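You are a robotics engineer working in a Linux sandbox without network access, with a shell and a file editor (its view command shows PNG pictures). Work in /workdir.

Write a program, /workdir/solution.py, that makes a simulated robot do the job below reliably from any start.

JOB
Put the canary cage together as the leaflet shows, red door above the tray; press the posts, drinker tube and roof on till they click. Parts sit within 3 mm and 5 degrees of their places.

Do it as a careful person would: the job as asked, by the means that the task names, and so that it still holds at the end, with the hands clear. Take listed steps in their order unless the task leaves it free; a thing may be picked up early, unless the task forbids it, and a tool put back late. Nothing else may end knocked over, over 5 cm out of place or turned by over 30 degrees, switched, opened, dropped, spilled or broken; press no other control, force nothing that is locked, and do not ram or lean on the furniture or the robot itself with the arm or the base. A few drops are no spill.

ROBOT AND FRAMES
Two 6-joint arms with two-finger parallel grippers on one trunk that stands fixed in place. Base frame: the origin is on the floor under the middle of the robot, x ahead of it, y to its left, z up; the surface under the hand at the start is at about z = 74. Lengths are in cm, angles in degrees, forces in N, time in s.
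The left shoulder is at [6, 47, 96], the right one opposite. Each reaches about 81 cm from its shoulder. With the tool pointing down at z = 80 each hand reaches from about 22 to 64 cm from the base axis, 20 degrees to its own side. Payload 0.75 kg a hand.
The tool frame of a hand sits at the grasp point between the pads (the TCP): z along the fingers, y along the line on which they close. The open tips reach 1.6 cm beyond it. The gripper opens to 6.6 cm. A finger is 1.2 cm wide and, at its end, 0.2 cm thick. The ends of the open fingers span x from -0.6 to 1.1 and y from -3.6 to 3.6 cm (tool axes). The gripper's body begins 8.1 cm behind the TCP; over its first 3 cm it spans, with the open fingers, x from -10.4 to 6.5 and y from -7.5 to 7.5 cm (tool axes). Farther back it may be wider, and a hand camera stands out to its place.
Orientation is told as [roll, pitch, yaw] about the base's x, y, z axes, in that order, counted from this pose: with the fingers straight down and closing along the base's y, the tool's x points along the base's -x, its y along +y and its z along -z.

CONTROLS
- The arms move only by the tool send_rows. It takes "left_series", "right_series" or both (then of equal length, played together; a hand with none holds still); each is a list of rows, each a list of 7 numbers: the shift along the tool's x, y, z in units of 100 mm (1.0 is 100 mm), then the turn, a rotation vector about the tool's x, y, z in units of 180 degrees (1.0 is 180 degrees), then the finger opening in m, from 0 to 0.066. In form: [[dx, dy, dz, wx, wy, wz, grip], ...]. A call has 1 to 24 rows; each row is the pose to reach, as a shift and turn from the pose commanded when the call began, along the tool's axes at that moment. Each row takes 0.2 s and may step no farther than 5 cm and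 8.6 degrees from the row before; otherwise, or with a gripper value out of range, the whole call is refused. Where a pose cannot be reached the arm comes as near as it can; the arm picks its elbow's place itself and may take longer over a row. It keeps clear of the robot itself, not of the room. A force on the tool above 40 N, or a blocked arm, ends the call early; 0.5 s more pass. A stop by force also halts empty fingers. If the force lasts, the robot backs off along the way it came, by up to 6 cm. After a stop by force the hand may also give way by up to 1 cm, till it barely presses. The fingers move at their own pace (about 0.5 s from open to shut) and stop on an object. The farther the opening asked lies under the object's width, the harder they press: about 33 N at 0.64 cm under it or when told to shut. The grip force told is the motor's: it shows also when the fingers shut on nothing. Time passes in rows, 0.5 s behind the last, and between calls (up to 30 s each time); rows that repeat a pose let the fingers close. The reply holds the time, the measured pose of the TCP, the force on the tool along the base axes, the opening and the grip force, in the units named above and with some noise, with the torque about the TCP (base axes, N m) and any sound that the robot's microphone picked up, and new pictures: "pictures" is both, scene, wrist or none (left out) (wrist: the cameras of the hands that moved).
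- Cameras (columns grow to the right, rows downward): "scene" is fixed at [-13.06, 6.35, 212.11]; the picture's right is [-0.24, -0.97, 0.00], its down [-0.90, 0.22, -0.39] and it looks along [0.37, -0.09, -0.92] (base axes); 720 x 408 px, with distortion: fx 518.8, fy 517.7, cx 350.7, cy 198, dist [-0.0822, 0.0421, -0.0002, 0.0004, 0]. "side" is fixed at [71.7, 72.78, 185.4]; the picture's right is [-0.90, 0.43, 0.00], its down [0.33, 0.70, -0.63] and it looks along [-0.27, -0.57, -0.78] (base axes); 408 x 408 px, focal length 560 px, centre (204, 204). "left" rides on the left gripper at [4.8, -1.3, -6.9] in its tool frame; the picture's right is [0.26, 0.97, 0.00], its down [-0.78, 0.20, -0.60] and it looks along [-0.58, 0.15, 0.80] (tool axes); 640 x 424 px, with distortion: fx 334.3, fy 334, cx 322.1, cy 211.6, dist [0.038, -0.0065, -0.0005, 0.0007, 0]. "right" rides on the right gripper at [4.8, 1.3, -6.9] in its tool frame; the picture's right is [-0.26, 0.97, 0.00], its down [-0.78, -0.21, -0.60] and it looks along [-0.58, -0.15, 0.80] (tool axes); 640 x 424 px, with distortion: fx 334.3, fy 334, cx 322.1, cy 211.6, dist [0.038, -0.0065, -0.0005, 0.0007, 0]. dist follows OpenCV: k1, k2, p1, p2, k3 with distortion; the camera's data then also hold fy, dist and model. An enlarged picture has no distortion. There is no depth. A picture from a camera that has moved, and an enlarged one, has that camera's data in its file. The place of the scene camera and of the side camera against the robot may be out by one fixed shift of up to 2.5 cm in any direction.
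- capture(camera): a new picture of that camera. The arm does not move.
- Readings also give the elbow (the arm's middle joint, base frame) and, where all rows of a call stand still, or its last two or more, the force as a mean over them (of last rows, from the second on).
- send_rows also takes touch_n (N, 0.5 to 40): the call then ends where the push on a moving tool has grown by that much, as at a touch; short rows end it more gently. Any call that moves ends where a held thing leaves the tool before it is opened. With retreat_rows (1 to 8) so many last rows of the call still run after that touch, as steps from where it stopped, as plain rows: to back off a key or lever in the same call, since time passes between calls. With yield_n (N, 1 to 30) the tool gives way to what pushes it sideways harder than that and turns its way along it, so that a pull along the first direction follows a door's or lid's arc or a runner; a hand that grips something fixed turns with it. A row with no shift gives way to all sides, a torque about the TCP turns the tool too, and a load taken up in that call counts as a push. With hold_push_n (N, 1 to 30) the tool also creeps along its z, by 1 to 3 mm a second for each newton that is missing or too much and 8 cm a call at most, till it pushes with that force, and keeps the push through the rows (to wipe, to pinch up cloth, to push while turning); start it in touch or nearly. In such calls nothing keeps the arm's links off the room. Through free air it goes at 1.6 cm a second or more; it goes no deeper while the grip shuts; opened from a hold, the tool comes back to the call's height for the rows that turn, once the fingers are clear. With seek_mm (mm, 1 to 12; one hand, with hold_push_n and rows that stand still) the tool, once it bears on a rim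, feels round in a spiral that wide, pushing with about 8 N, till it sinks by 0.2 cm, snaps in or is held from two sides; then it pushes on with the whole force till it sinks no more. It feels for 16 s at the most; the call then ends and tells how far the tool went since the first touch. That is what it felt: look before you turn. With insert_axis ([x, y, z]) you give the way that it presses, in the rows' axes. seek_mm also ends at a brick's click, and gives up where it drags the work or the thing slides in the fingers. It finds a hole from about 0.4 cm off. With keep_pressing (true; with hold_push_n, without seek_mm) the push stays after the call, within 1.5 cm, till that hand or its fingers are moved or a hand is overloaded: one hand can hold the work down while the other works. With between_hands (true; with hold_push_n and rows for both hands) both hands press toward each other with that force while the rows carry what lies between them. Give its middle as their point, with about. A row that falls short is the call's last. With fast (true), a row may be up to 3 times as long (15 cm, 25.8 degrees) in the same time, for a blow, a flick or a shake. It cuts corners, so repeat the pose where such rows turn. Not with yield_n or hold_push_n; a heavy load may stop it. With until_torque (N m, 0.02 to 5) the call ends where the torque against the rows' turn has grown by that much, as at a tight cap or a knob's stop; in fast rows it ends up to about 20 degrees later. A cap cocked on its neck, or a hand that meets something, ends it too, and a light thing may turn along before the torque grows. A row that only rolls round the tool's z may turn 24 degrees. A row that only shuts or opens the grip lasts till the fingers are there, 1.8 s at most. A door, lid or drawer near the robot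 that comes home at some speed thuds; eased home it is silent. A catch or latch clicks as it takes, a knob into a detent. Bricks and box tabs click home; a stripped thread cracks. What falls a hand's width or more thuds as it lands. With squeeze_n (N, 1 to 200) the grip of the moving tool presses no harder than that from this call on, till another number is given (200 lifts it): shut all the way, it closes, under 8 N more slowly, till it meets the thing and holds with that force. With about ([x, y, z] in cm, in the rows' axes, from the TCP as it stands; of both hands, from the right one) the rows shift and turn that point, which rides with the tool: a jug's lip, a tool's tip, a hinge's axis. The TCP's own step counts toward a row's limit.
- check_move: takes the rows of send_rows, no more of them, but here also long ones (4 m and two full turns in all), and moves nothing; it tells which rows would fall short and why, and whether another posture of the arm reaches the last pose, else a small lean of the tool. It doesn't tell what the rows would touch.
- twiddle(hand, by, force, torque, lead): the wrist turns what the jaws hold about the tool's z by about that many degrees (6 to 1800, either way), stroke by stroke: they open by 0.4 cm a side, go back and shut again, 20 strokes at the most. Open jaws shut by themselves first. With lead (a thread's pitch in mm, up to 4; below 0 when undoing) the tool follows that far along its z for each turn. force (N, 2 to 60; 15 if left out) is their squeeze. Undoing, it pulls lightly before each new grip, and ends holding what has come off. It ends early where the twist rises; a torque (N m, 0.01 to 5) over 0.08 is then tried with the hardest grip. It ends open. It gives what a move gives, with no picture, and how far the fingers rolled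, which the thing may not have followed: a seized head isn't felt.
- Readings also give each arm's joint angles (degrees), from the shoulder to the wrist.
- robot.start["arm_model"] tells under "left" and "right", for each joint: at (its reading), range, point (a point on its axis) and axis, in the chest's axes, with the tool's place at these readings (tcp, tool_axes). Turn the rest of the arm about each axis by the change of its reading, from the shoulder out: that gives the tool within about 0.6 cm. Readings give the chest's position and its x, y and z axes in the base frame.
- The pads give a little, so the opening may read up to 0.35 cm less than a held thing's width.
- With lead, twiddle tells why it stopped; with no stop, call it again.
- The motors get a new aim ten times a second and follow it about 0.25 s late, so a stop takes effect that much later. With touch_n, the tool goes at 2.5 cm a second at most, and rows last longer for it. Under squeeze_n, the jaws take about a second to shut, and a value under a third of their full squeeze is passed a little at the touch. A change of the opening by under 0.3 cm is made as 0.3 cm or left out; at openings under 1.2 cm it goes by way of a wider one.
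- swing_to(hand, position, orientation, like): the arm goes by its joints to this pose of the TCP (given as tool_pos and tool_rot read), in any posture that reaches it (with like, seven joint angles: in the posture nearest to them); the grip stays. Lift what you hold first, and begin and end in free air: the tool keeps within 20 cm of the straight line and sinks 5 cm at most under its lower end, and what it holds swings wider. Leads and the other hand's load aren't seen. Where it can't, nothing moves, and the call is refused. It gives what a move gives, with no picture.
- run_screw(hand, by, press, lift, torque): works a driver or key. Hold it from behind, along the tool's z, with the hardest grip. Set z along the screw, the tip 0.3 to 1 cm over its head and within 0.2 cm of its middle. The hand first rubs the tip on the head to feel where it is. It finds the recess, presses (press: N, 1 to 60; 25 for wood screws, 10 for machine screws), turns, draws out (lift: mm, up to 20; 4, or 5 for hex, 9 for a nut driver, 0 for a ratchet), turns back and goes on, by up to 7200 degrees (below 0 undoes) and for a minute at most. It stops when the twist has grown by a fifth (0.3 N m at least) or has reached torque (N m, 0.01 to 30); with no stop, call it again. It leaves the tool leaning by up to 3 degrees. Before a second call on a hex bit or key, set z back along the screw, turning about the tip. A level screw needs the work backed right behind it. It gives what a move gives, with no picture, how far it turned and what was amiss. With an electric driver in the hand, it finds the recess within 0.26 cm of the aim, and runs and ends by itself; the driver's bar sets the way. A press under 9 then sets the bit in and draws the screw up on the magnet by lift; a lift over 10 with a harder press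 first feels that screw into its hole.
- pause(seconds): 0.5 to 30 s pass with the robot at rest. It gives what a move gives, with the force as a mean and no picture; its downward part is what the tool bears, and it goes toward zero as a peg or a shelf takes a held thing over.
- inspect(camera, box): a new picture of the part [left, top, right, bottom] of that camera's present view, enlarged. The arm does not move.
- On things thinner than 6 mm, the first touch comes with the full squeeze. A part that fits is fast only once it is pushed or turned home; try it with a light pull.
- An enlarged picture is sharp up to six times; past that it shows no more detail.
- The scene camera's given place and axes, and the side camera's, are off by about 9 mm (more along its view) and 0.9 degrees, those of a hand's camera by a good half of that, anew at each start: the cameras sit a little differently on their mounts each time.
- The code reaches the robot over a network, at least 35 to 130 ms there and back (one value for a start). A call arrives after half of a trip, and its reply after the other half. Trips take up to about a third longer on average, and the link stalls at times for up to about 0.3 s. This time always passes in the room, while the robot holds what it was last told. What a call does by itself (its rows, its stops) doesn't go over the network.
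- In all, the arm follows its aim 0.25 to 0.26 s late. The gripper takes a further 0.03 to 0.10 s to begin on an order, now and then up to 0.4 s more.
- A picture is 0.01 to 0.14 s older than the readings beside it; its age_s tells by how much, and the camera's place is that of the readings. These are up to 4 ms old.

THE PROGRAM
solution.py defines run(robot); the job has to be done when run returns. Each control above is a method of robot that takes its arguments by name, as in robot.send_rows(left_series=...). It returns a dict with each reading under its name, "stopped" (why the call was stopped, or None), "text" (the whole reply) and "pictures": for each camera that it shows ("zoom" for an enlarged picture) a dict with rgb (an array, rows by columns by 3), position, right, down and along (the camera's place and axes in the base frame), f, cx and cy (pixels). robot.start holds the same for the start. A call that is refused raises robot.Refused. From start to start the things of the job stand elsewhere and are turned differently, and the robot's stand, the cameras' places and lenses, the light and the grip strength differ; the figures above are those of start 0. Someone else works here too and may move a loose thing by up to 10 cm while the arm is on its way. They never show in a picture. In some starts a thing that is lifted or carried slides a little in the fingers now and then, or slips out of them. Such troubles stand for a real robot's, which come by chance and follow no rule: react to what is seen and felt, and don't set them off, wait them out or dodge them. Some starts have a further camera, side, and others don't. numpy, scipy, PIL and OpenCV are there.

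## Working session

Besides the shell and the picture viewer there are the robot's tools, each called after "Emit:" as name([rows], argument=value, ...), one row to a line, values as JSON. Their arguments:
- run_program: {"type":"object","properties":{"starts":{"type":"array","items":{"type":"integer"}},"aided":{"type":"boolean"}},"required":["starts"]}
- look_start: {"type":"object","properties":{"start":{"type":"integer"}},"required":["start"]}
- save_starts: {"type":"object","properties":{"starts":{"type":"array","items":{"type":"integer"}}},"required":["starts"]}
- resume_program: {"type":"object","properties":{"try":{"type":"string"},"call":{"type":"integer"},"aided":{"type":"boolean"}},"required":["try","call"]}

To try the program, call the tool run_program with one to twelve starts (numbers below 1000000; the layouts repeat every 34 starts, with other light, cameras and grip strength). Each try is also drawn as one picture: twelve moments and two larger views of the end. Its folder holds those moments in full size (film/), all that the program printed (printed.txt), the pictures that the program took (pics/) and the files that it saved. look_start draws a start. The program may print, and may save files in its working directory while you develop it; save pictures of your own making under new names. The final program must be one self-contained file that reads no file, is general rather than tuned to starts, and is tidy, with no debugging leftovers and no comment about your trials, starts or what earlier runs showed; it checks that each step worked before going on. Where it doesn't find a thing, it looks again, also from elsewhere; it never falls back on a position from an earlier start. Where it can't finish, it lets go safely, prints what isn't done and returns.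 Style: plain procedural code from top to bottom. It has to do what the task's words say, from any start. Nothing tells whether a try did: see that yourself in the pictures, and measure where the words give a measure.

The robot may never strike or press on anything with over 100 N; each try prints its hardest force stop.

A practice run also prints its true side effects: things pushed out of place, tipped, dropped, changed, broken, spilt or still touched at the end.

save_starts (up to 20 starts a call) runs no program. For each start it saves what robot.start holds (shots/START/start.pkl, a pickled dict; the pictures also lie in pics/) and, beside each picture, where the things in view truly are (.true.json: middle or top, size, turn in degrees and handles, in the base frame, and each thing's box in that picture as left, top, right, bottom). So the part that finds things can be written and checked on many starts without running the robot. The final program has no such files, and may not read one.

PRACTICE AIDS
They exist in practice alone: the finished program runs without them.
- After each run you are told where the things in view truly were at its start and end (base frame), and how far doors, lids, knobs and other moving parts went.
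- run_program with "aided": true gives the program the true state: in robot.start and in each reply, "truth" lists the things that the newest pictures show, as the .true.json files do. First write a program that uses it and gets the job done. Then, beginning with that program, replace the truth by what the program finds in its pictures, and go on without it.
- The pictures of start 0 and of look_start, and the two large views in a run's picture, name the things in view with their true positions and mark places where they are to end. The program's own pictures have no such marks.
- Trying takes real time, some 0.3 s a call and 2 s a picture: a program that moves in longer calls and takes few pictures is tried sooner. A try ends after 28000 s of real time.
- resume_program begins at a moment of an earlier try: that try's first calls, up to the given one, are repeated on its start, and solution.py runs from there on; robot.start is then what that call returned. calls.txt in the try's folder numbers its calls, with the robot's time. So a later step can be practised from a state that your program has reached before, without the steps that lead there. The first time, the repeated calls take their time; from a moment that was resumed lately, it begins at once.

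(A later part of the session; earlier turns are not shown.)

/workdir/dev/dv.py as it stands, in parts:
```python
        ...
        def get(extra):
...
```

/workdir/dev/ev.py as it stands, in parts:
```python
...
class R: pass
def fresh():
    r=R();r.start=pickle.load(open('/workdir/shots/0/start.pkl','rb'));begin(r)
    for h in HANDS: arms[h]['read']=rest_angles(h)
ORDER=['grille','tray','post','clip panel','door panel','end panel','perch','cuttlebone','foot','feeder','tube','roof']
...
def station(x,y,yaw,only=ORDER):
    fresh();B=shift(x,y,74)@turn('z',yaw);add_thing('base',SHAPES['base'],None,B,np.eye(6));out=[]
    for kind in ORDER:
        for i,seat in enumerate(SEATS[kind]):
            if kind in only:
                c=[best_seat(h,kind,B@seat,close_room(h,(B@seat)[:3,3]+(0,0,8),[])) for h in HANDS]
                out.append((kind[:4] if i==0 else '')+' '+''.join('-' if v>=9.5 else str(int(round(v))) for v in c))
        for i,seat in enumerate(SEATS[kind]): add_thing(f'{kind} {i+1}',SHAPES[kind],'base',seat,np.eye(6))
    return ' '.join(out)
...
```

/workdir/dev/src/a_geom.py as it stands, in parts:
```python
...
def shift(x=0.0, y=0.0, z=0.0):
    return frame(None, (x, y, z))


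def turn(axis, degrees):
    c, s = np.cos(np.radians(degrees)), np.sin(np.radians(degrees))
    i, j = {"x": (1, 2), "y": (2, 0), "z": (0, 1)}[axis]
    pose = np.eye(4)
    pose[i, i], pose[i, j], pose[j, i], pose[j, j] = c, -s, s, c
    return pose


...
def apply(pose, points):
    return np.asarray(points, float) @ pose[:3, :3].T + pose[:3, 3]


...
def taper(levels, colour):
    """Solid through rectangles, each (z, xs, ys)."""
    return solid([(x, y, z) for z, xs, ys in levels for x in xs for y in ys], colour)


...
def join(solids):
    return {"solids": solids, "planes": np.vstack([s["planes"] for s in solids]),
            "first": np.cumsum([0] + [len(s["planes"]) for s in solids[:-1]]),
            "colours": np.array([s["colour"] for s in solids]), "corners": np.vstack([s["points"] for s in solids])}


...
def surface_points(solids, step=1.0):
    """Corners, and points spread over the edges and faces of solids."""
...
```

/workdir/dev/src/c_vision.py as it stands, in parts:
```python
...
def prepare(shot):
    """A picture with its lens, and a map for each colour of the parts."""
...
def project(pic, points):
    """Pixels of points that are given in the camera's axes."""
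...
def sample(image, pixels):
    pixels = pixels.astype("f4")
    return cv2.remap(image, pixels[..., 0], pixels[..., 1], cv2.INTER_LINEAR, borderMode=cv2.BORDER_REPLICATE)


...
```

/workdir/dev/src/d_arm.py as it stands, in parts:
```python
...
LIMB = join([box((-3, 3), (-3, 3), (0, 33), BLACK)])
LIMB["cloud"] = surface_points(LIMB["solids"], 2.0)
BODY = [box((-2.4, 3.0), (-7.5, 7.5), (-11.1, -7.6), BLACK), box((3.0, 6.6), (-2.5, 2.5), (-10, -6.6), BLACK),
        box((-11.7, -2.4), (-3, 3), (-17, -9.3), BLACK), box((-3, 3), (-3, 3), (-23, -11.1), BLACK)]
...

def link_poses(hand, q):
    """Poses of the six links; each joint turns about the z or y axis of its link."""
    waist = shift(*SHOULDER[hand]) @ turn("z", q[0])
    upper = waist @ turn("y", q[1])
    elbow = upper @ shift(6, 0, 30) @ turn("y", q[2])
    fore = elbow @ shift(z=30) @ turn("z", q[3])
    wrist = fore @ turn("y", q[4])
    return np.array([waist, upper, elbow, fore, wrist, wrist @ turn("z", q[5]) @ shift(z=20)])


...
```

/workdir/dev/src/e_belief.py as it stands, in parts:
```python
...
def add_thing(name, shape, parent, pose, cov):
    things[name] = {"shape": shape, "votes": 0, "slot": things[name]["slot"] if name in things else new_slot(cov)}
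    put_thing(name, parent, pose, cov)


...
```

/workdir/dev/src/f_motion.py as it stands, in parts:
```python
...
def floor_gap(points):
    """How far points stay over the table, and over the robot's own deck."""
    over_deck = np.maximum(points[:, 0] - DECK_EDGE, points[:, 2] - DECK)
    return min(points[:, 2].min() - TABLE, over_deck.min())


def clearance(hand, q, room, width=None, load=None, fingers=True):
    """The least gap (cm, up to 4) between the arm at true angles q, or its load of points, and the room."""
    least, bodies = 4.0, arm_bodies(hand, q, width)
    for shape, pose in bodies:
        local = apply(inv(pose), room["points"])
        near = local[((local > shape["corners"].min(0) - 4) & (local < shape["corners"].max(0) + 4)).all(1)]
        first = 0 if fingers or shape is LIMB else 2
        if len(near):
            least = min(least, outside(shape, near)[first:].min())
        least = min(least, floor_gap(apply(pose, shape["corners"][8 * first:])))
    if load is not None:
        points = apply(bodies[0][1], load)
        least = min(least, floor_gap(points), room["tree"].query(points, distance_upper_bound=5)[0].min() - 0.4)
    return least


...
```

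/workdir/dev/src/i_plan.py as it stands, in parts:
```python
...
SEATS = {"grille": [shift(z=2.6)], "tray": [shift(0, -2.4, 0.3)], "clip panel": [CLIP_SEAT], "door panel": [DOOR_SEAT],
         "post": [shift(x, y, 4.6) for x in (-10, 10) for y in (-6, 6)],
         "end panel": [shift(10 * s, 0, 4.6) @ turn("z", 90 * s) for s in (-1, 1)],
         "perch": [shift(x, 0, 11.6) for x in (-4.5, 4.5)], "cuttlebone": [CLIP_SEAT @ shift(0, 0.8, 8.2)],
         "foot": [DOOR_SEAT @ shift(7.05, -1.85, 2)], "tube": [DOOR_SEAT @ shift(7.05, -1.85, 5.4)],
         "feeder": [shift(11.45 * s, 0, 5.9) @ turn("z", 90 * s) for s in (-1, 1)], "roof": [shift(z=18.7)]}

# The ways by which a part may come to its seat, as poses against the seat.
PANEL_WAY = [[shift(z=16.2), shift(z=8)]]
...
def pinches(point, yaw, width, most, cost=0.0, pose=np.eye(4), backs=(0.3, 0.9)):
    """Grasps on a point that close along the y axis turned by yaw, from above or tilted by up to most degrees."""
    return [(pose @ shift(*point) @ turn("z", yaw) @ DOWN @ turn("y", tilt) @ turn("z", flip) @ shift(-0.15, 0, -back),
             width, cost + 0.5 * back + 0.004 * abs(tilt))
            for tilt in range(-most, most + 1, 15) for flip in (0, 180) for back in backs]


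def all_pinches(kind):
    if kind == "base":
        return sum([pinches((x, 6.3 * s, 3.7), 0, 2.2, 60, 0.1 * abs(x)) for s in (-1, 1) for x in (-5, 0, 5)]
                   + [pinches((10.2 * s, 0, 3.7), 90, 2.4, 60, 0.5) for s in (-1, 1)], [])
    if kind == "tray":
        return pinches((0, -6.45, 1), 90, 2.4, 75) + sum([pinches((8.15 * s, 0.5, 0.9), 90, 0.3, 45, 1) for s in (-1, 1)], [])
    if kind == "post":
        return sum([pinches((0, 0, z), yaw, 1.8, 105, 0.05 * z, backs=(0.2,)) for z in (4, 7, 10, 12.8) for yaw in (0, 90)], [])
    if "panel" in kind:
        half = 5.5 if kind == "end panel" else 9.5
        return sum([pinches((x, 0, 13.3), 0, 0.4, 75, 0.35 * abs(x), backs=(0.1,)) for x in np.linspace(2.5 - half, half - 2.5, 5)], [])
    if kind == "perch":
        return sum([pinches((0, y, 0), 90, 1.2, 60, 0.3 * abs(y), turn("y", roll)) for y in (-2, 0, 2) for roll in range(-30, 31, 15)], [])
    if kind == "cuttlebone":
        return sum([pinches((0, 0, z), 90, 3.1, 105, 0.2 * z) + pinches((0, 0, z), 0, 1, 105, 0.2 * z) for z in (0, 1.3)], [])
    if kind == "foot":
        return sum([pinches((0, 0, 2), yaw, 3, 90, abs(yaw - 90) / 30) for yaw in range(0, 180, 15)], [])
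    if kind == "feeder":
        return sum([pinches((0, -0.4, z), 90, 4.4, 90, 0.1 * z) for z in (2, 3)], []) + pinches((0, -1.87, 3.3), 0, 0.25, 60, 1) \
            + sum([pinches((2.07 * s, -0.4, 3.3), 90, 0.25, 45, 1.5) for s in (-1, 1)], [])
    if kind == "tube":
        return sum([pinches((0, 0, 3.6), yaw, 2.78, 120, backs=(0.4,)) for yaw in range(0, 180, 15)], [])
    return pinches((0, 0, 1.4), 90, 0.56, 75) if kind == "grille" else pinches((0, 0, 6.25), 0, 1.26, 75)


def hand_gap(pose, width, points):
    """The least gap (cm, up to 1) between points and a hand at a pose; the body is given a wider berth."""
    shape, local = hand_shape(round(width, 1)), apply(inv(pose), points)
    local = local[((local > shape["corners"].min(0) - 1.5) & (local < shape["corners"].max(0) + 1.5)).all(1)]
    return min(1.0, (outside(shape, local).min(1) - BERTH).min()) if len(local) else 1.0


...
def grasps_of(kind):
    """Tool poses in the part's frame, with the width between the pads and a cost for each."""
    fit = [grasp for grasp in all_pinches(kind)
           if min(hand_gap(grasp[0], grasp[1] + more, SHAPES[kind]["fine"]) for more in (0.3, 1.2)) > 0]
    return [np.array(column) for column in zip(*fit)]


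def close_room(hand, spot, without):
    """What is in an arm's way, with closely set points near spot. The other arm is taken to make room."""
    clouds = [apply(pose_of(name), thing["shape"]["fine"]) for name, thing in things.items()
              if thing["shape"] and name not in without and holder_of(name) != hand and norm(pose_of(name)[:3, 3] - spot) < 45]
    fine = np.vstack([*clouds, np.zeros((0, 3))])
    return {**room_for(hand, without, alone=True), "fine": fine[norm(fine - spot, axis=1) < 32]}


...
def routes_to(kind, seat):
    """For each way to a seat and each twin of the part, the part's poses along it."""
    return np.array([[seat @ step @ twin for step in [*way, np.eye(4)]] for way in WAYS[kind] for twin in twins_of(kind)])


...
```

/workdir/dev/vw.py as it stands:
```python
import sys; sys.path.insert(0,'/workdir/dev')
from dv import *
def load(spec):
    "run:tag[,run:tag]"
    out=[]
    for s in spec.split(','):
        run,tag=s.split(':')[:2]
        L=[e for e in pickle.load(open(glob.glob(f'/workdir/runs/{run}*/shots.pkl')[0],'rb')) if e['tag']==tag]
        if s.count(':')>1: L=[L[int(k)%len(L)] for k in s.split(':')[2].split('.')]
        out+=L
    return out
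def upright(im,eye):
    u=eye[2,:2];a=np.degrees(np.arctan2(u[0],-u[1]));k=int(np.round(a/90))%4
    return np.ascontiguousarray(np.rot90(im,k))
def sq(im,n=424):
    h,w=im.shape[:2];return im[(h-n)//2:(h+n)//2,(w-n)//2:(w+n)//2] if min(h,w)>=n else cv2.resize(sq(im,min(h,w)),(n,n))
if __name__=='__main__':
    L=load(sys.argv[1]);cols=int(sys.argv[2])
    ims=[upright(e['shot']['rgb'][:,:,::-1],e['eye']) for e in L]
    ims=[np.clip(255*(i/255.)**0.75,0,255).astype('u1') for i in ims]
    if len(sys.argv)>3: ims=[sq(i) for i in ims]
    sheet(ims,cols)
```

View /workdir/dev/o.png

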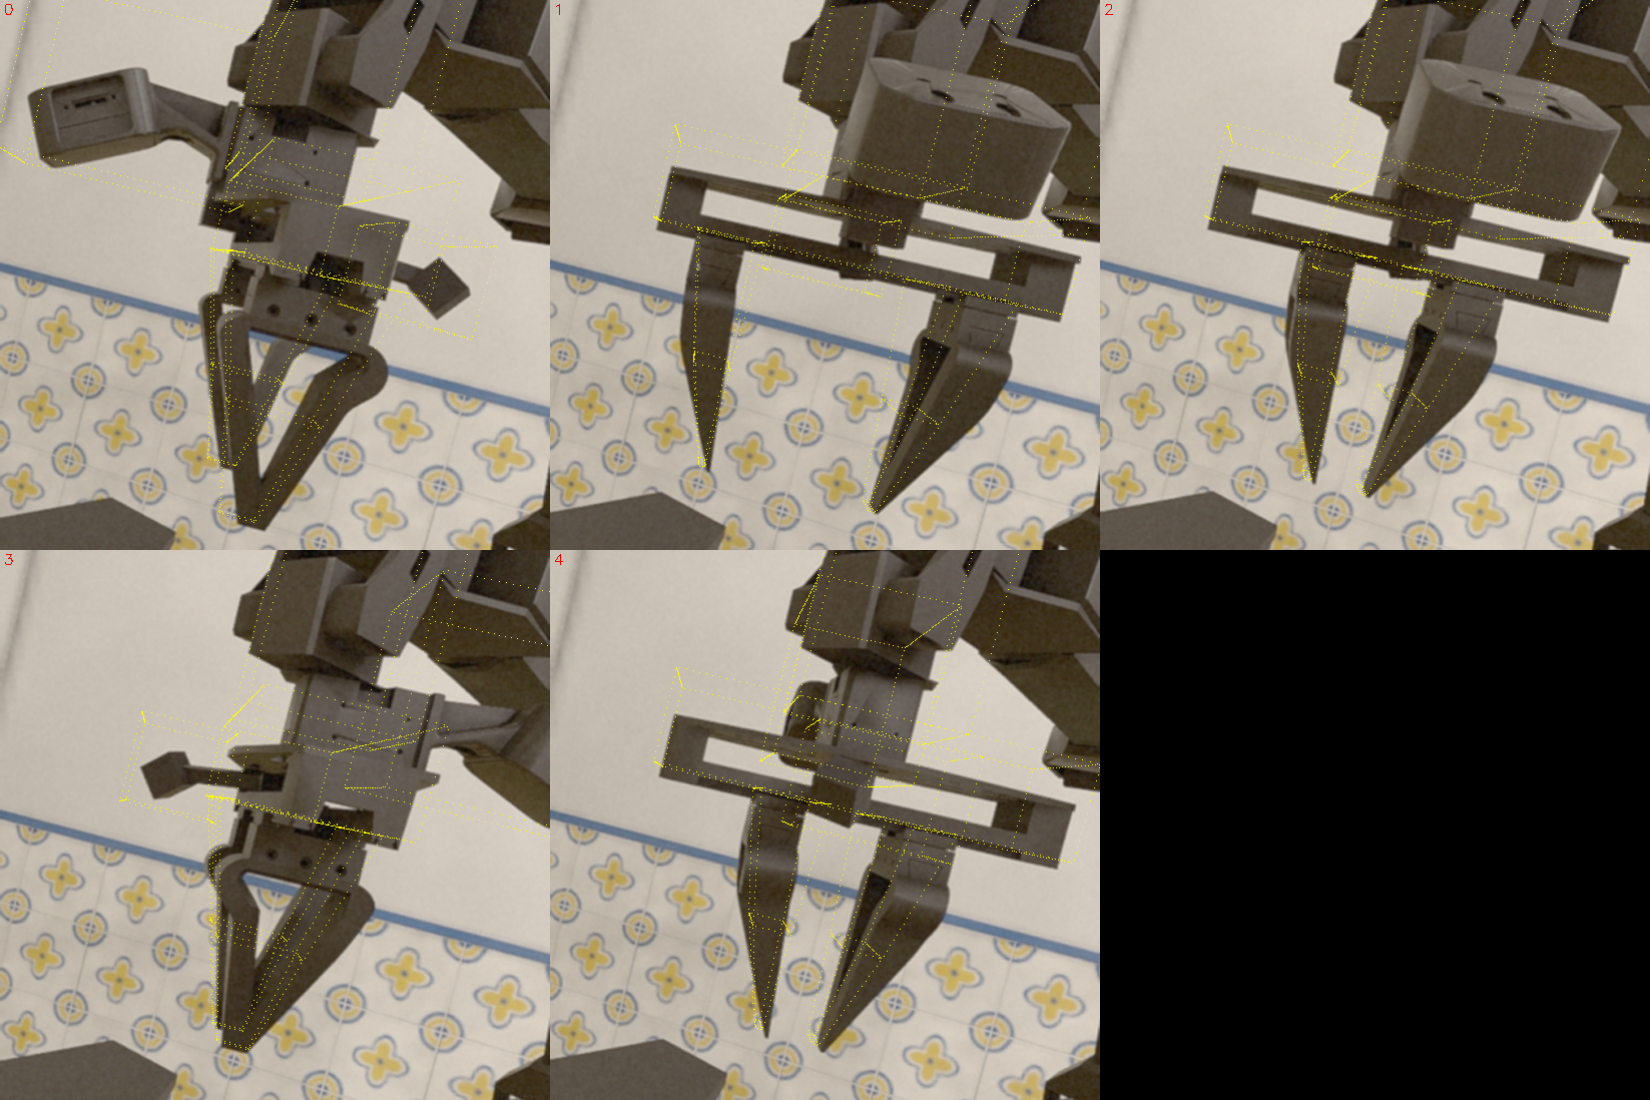

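```bash
cd /workdir/dev; cat > hv.py <<'E'
from vw import *
L=load('016_start3:hand');ims=[]
def rect(e,plane,off,us,zs,S=30):
    pic=prepare(e['shot']);T=inv(e['eye'])@e['tools']['right']
    u,z=np.meshgrid(np.arange(*us,1/S),np.arange(*zs,1/S));o=np.full_like(u,off)
    P=np.stack([u,o,z] if plane=='xz' else [o,u,z],-1)
    im=sample(pic['rgb'],project(pic,apply(T,P)));im=np.clip(255*(im[:,:,::-1]/255)**.55,0,255).astype('u1').copy()
    for a in range(int(us[0]),int(us[1])+1):
        for b in range(int(zs[0]),int(zs[1])+1): cv2.circle(im,(int((a-us[0])*S),int((b-zs[0])*S)),2 if a==0 or b==0 else 1,(0,0,255) if a%5==0 or b%5==0 else (0,255,255),-1)
    print(inv(T)[:3,3]);return im
ims=[rect(L[0],'xz',0,(-13,8),(-20,3)),rect(L[3],'xz',1.0,(-8,8),(-20,3)),rect(L[4],'yz',0,(-9,9),(-20,3))]
cv2.imwrite('o.png',np.hstack(ims))
E
python hv.py
```

```text
[-4.84 30.28 -7.23]
[  5.17 -30.13  -7.29]
[30.08  5.21 -7.01]
```

View /workdir/dev/o.png

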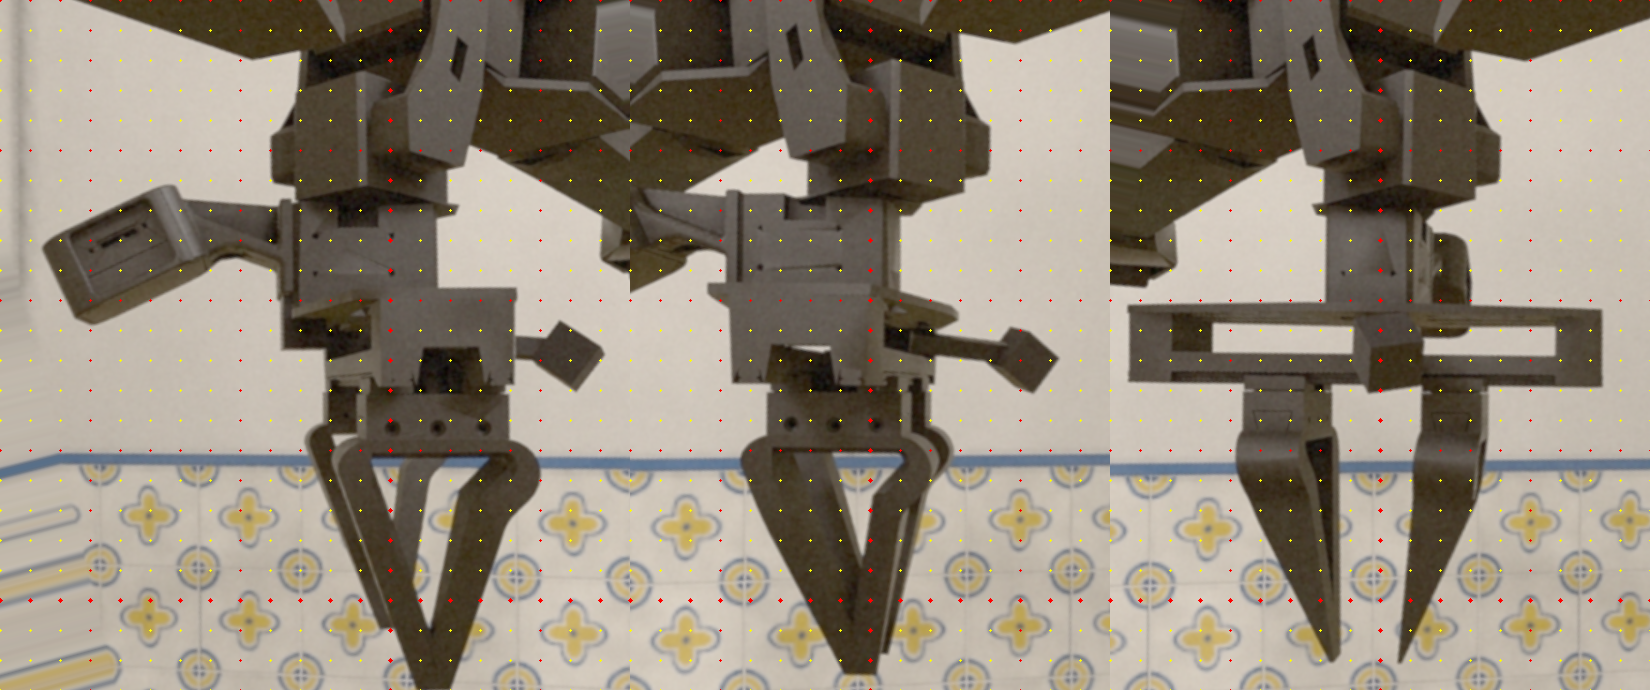

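```bash
cd /workdir/dev; python - <<'E'
p='src/d_arm.py';s=open(p).read()
a=s.index('BODY = [');b=s.index('def link_poses')
s=s[:a]+'''FINGER = [(1.6, 0.6, 0.22), (-2.5, 1.8, 1.5), (-5, 2.95, 2.15), (-5.8, 2.95, 2.15), (-7.7, 2.3, 2.15)]
BODY = [box((-2.4, 2.7), (-7.5, 7.5), (-10.3, -7.7), BLACK), box((2.7, 6.6), (-2.5, 2.5), (-9.7, -7.1), BLACK),
        box((-11.8, -2.4), (-2.3, 2.3), (-14.3, -9.4), BLACK), box((-3.3, 3.3), (-3.3, 3.3), (-23, -10.3), BLACK)]
BERTH = np.array([0, 0, 0.1, 0.1, 0.3, 0.3, 0.3, 0.3])


@lru_cache(maxsize=None)
def hand_shape(width):
    """The hand in its tool's axes: two finger tips, two finger roots, and the body."""
    fingers = [taper([(z, (0.14 - half, 0.14 + half), (s * width / 2, s * (width / 2 + thick))) for z, half, thick in levels], BLACK)
               for levels in (FINGER[:2], FINGER[1:]) for s in (-1, 1)]
    shape = join(fingers + BODY)
    shape["cloud"] = surface_points(shape["solids"], 2.0)
    return shape


'''+s[b:]
open(p,'w').write(s)
p='src/f_motion.py';s=open(p).read()
s=s.replace('''        first = 0 if fingers or shape is LIMB else 2
''','''        first = 0 if fingers or shape is LIMB else len(shape["solids"]) - 1
''').replace('''floor_gap(apply(pose, shape["corners"][8 * first:])))''','''floor_gap(apply(pose, shape["corners"][16 if first else 0:])))''')
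open(p,'w').write(s)
p='src/i_plan.py';s=open(p).read()
a=s.index('# The ways by which');b=s.index('LIFTS =')
s=s[:a]+'''# The ways by which a part may come to its seat, as poses against the seat; it is let go at the last.
PANEL_WAY = [[shift(z=16.2), shift(z=8), shift()]]
LEANING = shift(z=-3.5) @ turn("x", -8) @ shift(z=3.5)
WAYS = {"grille": [[shift(z=4), shift()]], "post": [[shift(z=3.2), shift()]], "roof": [[shift(z=3), shift()]],
        "tray": [[shift(0, -14, 2), shift(0, -13.2, 0.1), shift(y=-6), shift(y=-0.3)]],
        "clip panel": PANEL_WAY, "door panel": PANEL_WAY, "end panel": PANEL_WAY,
        "perch": [[shift(z=9.5) @ turn("z", a), shift(z=3.5) @ turn("z", a), shift(z=2.5), shift(z=0.4)] for a in (-32, 32)],
        "cuttlebone": [[shift(0, 2.5, 10.5) @ LEANING, shift(0, 1, 3.5) @ LEANING, shift(z=3) @ LEANING, shift(z=0.9) @ LEANING]],
        "foot": [[shift(0, -3.5, 1.5), shift(z=1.5), shift()]], "feeder": [[shift(0, -2.3, 1.7), shift(z=1.7), shift()]],
        "tube": [[shift(0, -0.8, 3), shift(z=1.5), shift()]]}
'''+s[b:]
s=s.replace("for step in [*way, np.eye(4)]]","for step in way]")
s=s.replace('''pinches((0, 0, 2), yaw, 3, 90, abs(yaw - 90) / 30) for yaw in range(0, 180, 15)''','''pinches((0, 0, 2), yaw, 3, 90, abs(yaw - 90) / 30, backs=(0.5, 1.05)) for yaw in range(0, 180, 10)''')
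s=s.replace("2.78, 120, backs=(0.4,))","2.78, 120, backs=(0.5, 1.0))")
s=s.replace("for z in (0, 1.3)], [])","for z in (0.5, 1.8)], [])")
open(p,'w').write(s)
E
cat > t.py <<'E'
from ev import *
import dv
# collision-only view of the tight seats: best gaps, no reach
fresh();B=shift(33,0,74)@turn('z',-90);add_thing('base',SHAPES['base'],None,B,np.eye(6))
for kind in ORDER:
    seat=B@SEATS[kind][-1]
    if kind in('tray','perch','cuttlebone','foot','feeder','tube'):
        room=close_room('left',seat[:3,3]+(0,0,8),[]);G,W,C=grasps_of(kind);R=routes_to(kind,seat);res={}
        for r in R[[4] if kind=='perch' else [0]]:
            for k in range(len(G)):
                g=min(hand_gap(r[-1]@G[k],W[k]+.7,room['fine']),floor_gap(apply(r[-1]@G[k],hand_shape(2.)['corners'])))
                if g>.12: g=min([g]+[hand_gap(p@G[k],W[k],room['fine']) for p in r[:-1]])
                T=inv(seat)@r[-1]@G[k]
                if g>.12:
                    key=(round(W[k],1),tuple(np.round(T[:3,2]*10).astype(int).tolist()),int(np.sign(T[2,0]+1e-3*T[1,0])));res[key]=max(res.get(key,0),round(float(g),2))
        print(kind,len(res),' '.join(f'{k[0]}{k[1]}{"v^"[k[2]>0]}{v}'.replace(' ','') for k,v in sorted(res.items(),key=lambda kv:-kv[1])[:22]))
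    for i,seat in enumerate(SEATS[kind]): add_thing(f'{kind} {i+1}',SHAPES[kind],'base',seat,np.eye(6))
E
python t.py
```

```text
tray 0 
perch 8 1.2(0,0,-10)v1.0 1.2(0,0,-10)^1.0 1.2(3,0,-10)^0.74 1.2(0,-3,-10)^0.64 1.2(0,3,-10)^0.64 1.2(2,-3,-9)^0.57 1.2(2,3,-9)^0.57 1.2(3,0,-10)v0.28
cuttlebone 3 3.1(0,-4,-9)^0.54 3.1(0,-4,-9)v0.52 3.1(0,-6,-8)^0.39
foot 6 3(1,7,-7)v0.44 3(1,5,-9)v0.43 3(2,5,-9)v0.3 3(2,7,-7)v0.29 3(0,5,-9)v0.21 3(0,7,-7)v0.16
feeder 10 4.4(0,10,0)v0.95 4.4(0,5,-9)v0.75 4.4(0,10,-3)v0.71 4.4(0,9,-5)v0.65 4.4(0,9,-5)^0.65 4.4(0,7,-7)^0.64 4.4(0,7,-7)v0.62 4.4(0,3,-10)v0.26 0.2(0,3,-10)v0.22 4.4(0,5,-9)^0.21
tube 15 2.8(2,8,-5)v0.6 2.8(2,7,-7)^0.51 2.8(2,7,-7)v0.49 2.8(1,5,-9)v0.47 2.8(1,5,-9)^0.47 2.8(4,7,-5)v0.29 2.8(5,8,-3)v0.27 2.8(2,9,-3)v0.27 2.8(0,9,-5)v0.23 2.8(4,6,-7)^0.2 2.8(0,10,-3)v0.19 2.8(0,5,-9)^0.19 2.8(4,6,-7)v0.18 2.8(0,5,-9)v0.17 2.8(-3,9,-3)v0.14
```

```bash
cd /workdir/dev; cat > t.py <<'E'
from ev import *
S=[(x,y,a) for a in(-130,-110,-90,-70) for x in(32,36,40) for y in(-3,3)]
for st in S[int(sys.argv[1])::2]: print(st,station(*st,only=[k for k in ORDER if k not in('grille','post')]),flush=True)
E
(python t.py 0 >o1.txt & python t.py 1 > o2.txt; wait; paste -d'\n' o1.txt o2.txt)
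```

```text
(32, -3, -130) tray -- clip -0 door 00 end  0-  10 perc 00  10 cutt 11 foot 66 feed 1-  -7 tube 4- roof 00
(32, 3, -130) tray -- clip 80 door 00 end  0-  00 perc 00  00 cutt 1- foot 6- feed 1-  -7 tube -- roof 00
(36, -3, -130) tray -- clip -0 door 00 end  0-  10 perc -0  -0 cutt 11 foot 55 feed 1-  -6 tube -- roof 00
(36, 3, -130) tray -- clip -0 door 00 end  0-  00 perc 02  00 cutt 1- foot 5- feed 1-  -2 tube -- roof 00
(40, -3, -130) tray -- clip -0 door 00 end  0-  10 perc -0  -0 cutt 24 foot 55 feed 2-  -7 tube 4- roof 10
(40, 3, -130) tray -- clip -0 door 01 end  0-  00 perc 0-  -2 cutt 1- foot 5- feed 1-  -2 tube -- roof 00
(32, -3, -110) tray -- clip 10 door 00 end  0-  -0 perc 00  10 cutt 11 foot 55 feed 1-  -2 tube 4- roof 00
(32, 3, -110) tray -- clip 00 door 00 end  0-  10 perc 00  00 cutt 13 foot 55 feed 1-  -3 tube -- roof 00
(36, -3, -110) tray -- clip -0 door 00 end  0-  -0 perc 20  50 cutt 11 foot 55 feed 1-  -1 tube 4- roof 00
(36, 3, -110) tray -- clip 00 door 00 end  0-  10 perc 02  10 cutt 1- foot 55 feed 1-  -1 tube -- roof 00
(40, -3, -110) tray -- clip -0 door 00 end  0-  -0 perc -0  -0 cutt 21 foot 35 feed 1-  -1 tube 4- roof 00
(40, 3, -110) tray -- clip -0 door 00 end  0-  10 perc 0-  11 cutt 1- foot 55 feed 1-  -1 tube -- roof 00
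(32, -3, -90) tray -- clip 00 door 00 end  0-  -0 perc 00  00 cutt 11 foot 35 feed 1-  -1 tube 4- roof 00
(32, 3, -90) tray -- clip 00 door 00 end  0-  -0 perc 00  00 cutt 11 foot 55 feed 1-  -1 tube -- roof 00
(36, -3, -90) tray -- clip 00 door 00 end  0-  -0 perc 01  20 cutt 41 foot 35 feed 1-  -1 tube 4- roof 00
(36, 3, -90) tray -- clip 00 door 00 end  0-  -0 perc 02  10 cutt 14 foot 55 feed 1-  -1 tube 4- roof 00
(40, -3, -90) tray -- clip 20 door 00 end  0-  -0 perc 25  -0 cutt 21 foot 35 feed 1-  -1 tube 4- roof 00
(40, 3, -90) tray -- clip 02 door 00 end  0-  -0 perc 0-  52 cutt 12 foot 55 feed 1-  -1 tube 4- roof 00
(32, -3, -70) tray -- clip 00 door 00 end  01  -0 perc 00  00 cutt 31 foot -5 feed 3-  -1 tube -- roof 00
(32, 3, -70) tray -- clip 01 door 00 end  0-  -0 perc 01  00 cutt 11 foot 35 feed 2-  -1 tube 4- roof 00
(36, -3, -70) tray -- clip 00 door 00 end  01  -0 perc 01  20 cutt -1 foot -5 feed 1-  -1 tube -- roof 00
(36, 3, -70) tray -- clip 0- door 00 end  0-  -0 perc 05  02 cutt 11 foot 35 feed 1-  -1 tube 4- roof 00
(40, -3, -70) tray -- clip 0- door 00 end  01  -0 perc 11  -0 cutt -1 foot -5 feed 1-  -1 tube -- roof 00
(40, 3, -70) tray -- clip 0- door 00 end  0-  -0 perc 0-  0- cutt 12 foot 35 feed 1-  -1 tube 5- roof 00
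```

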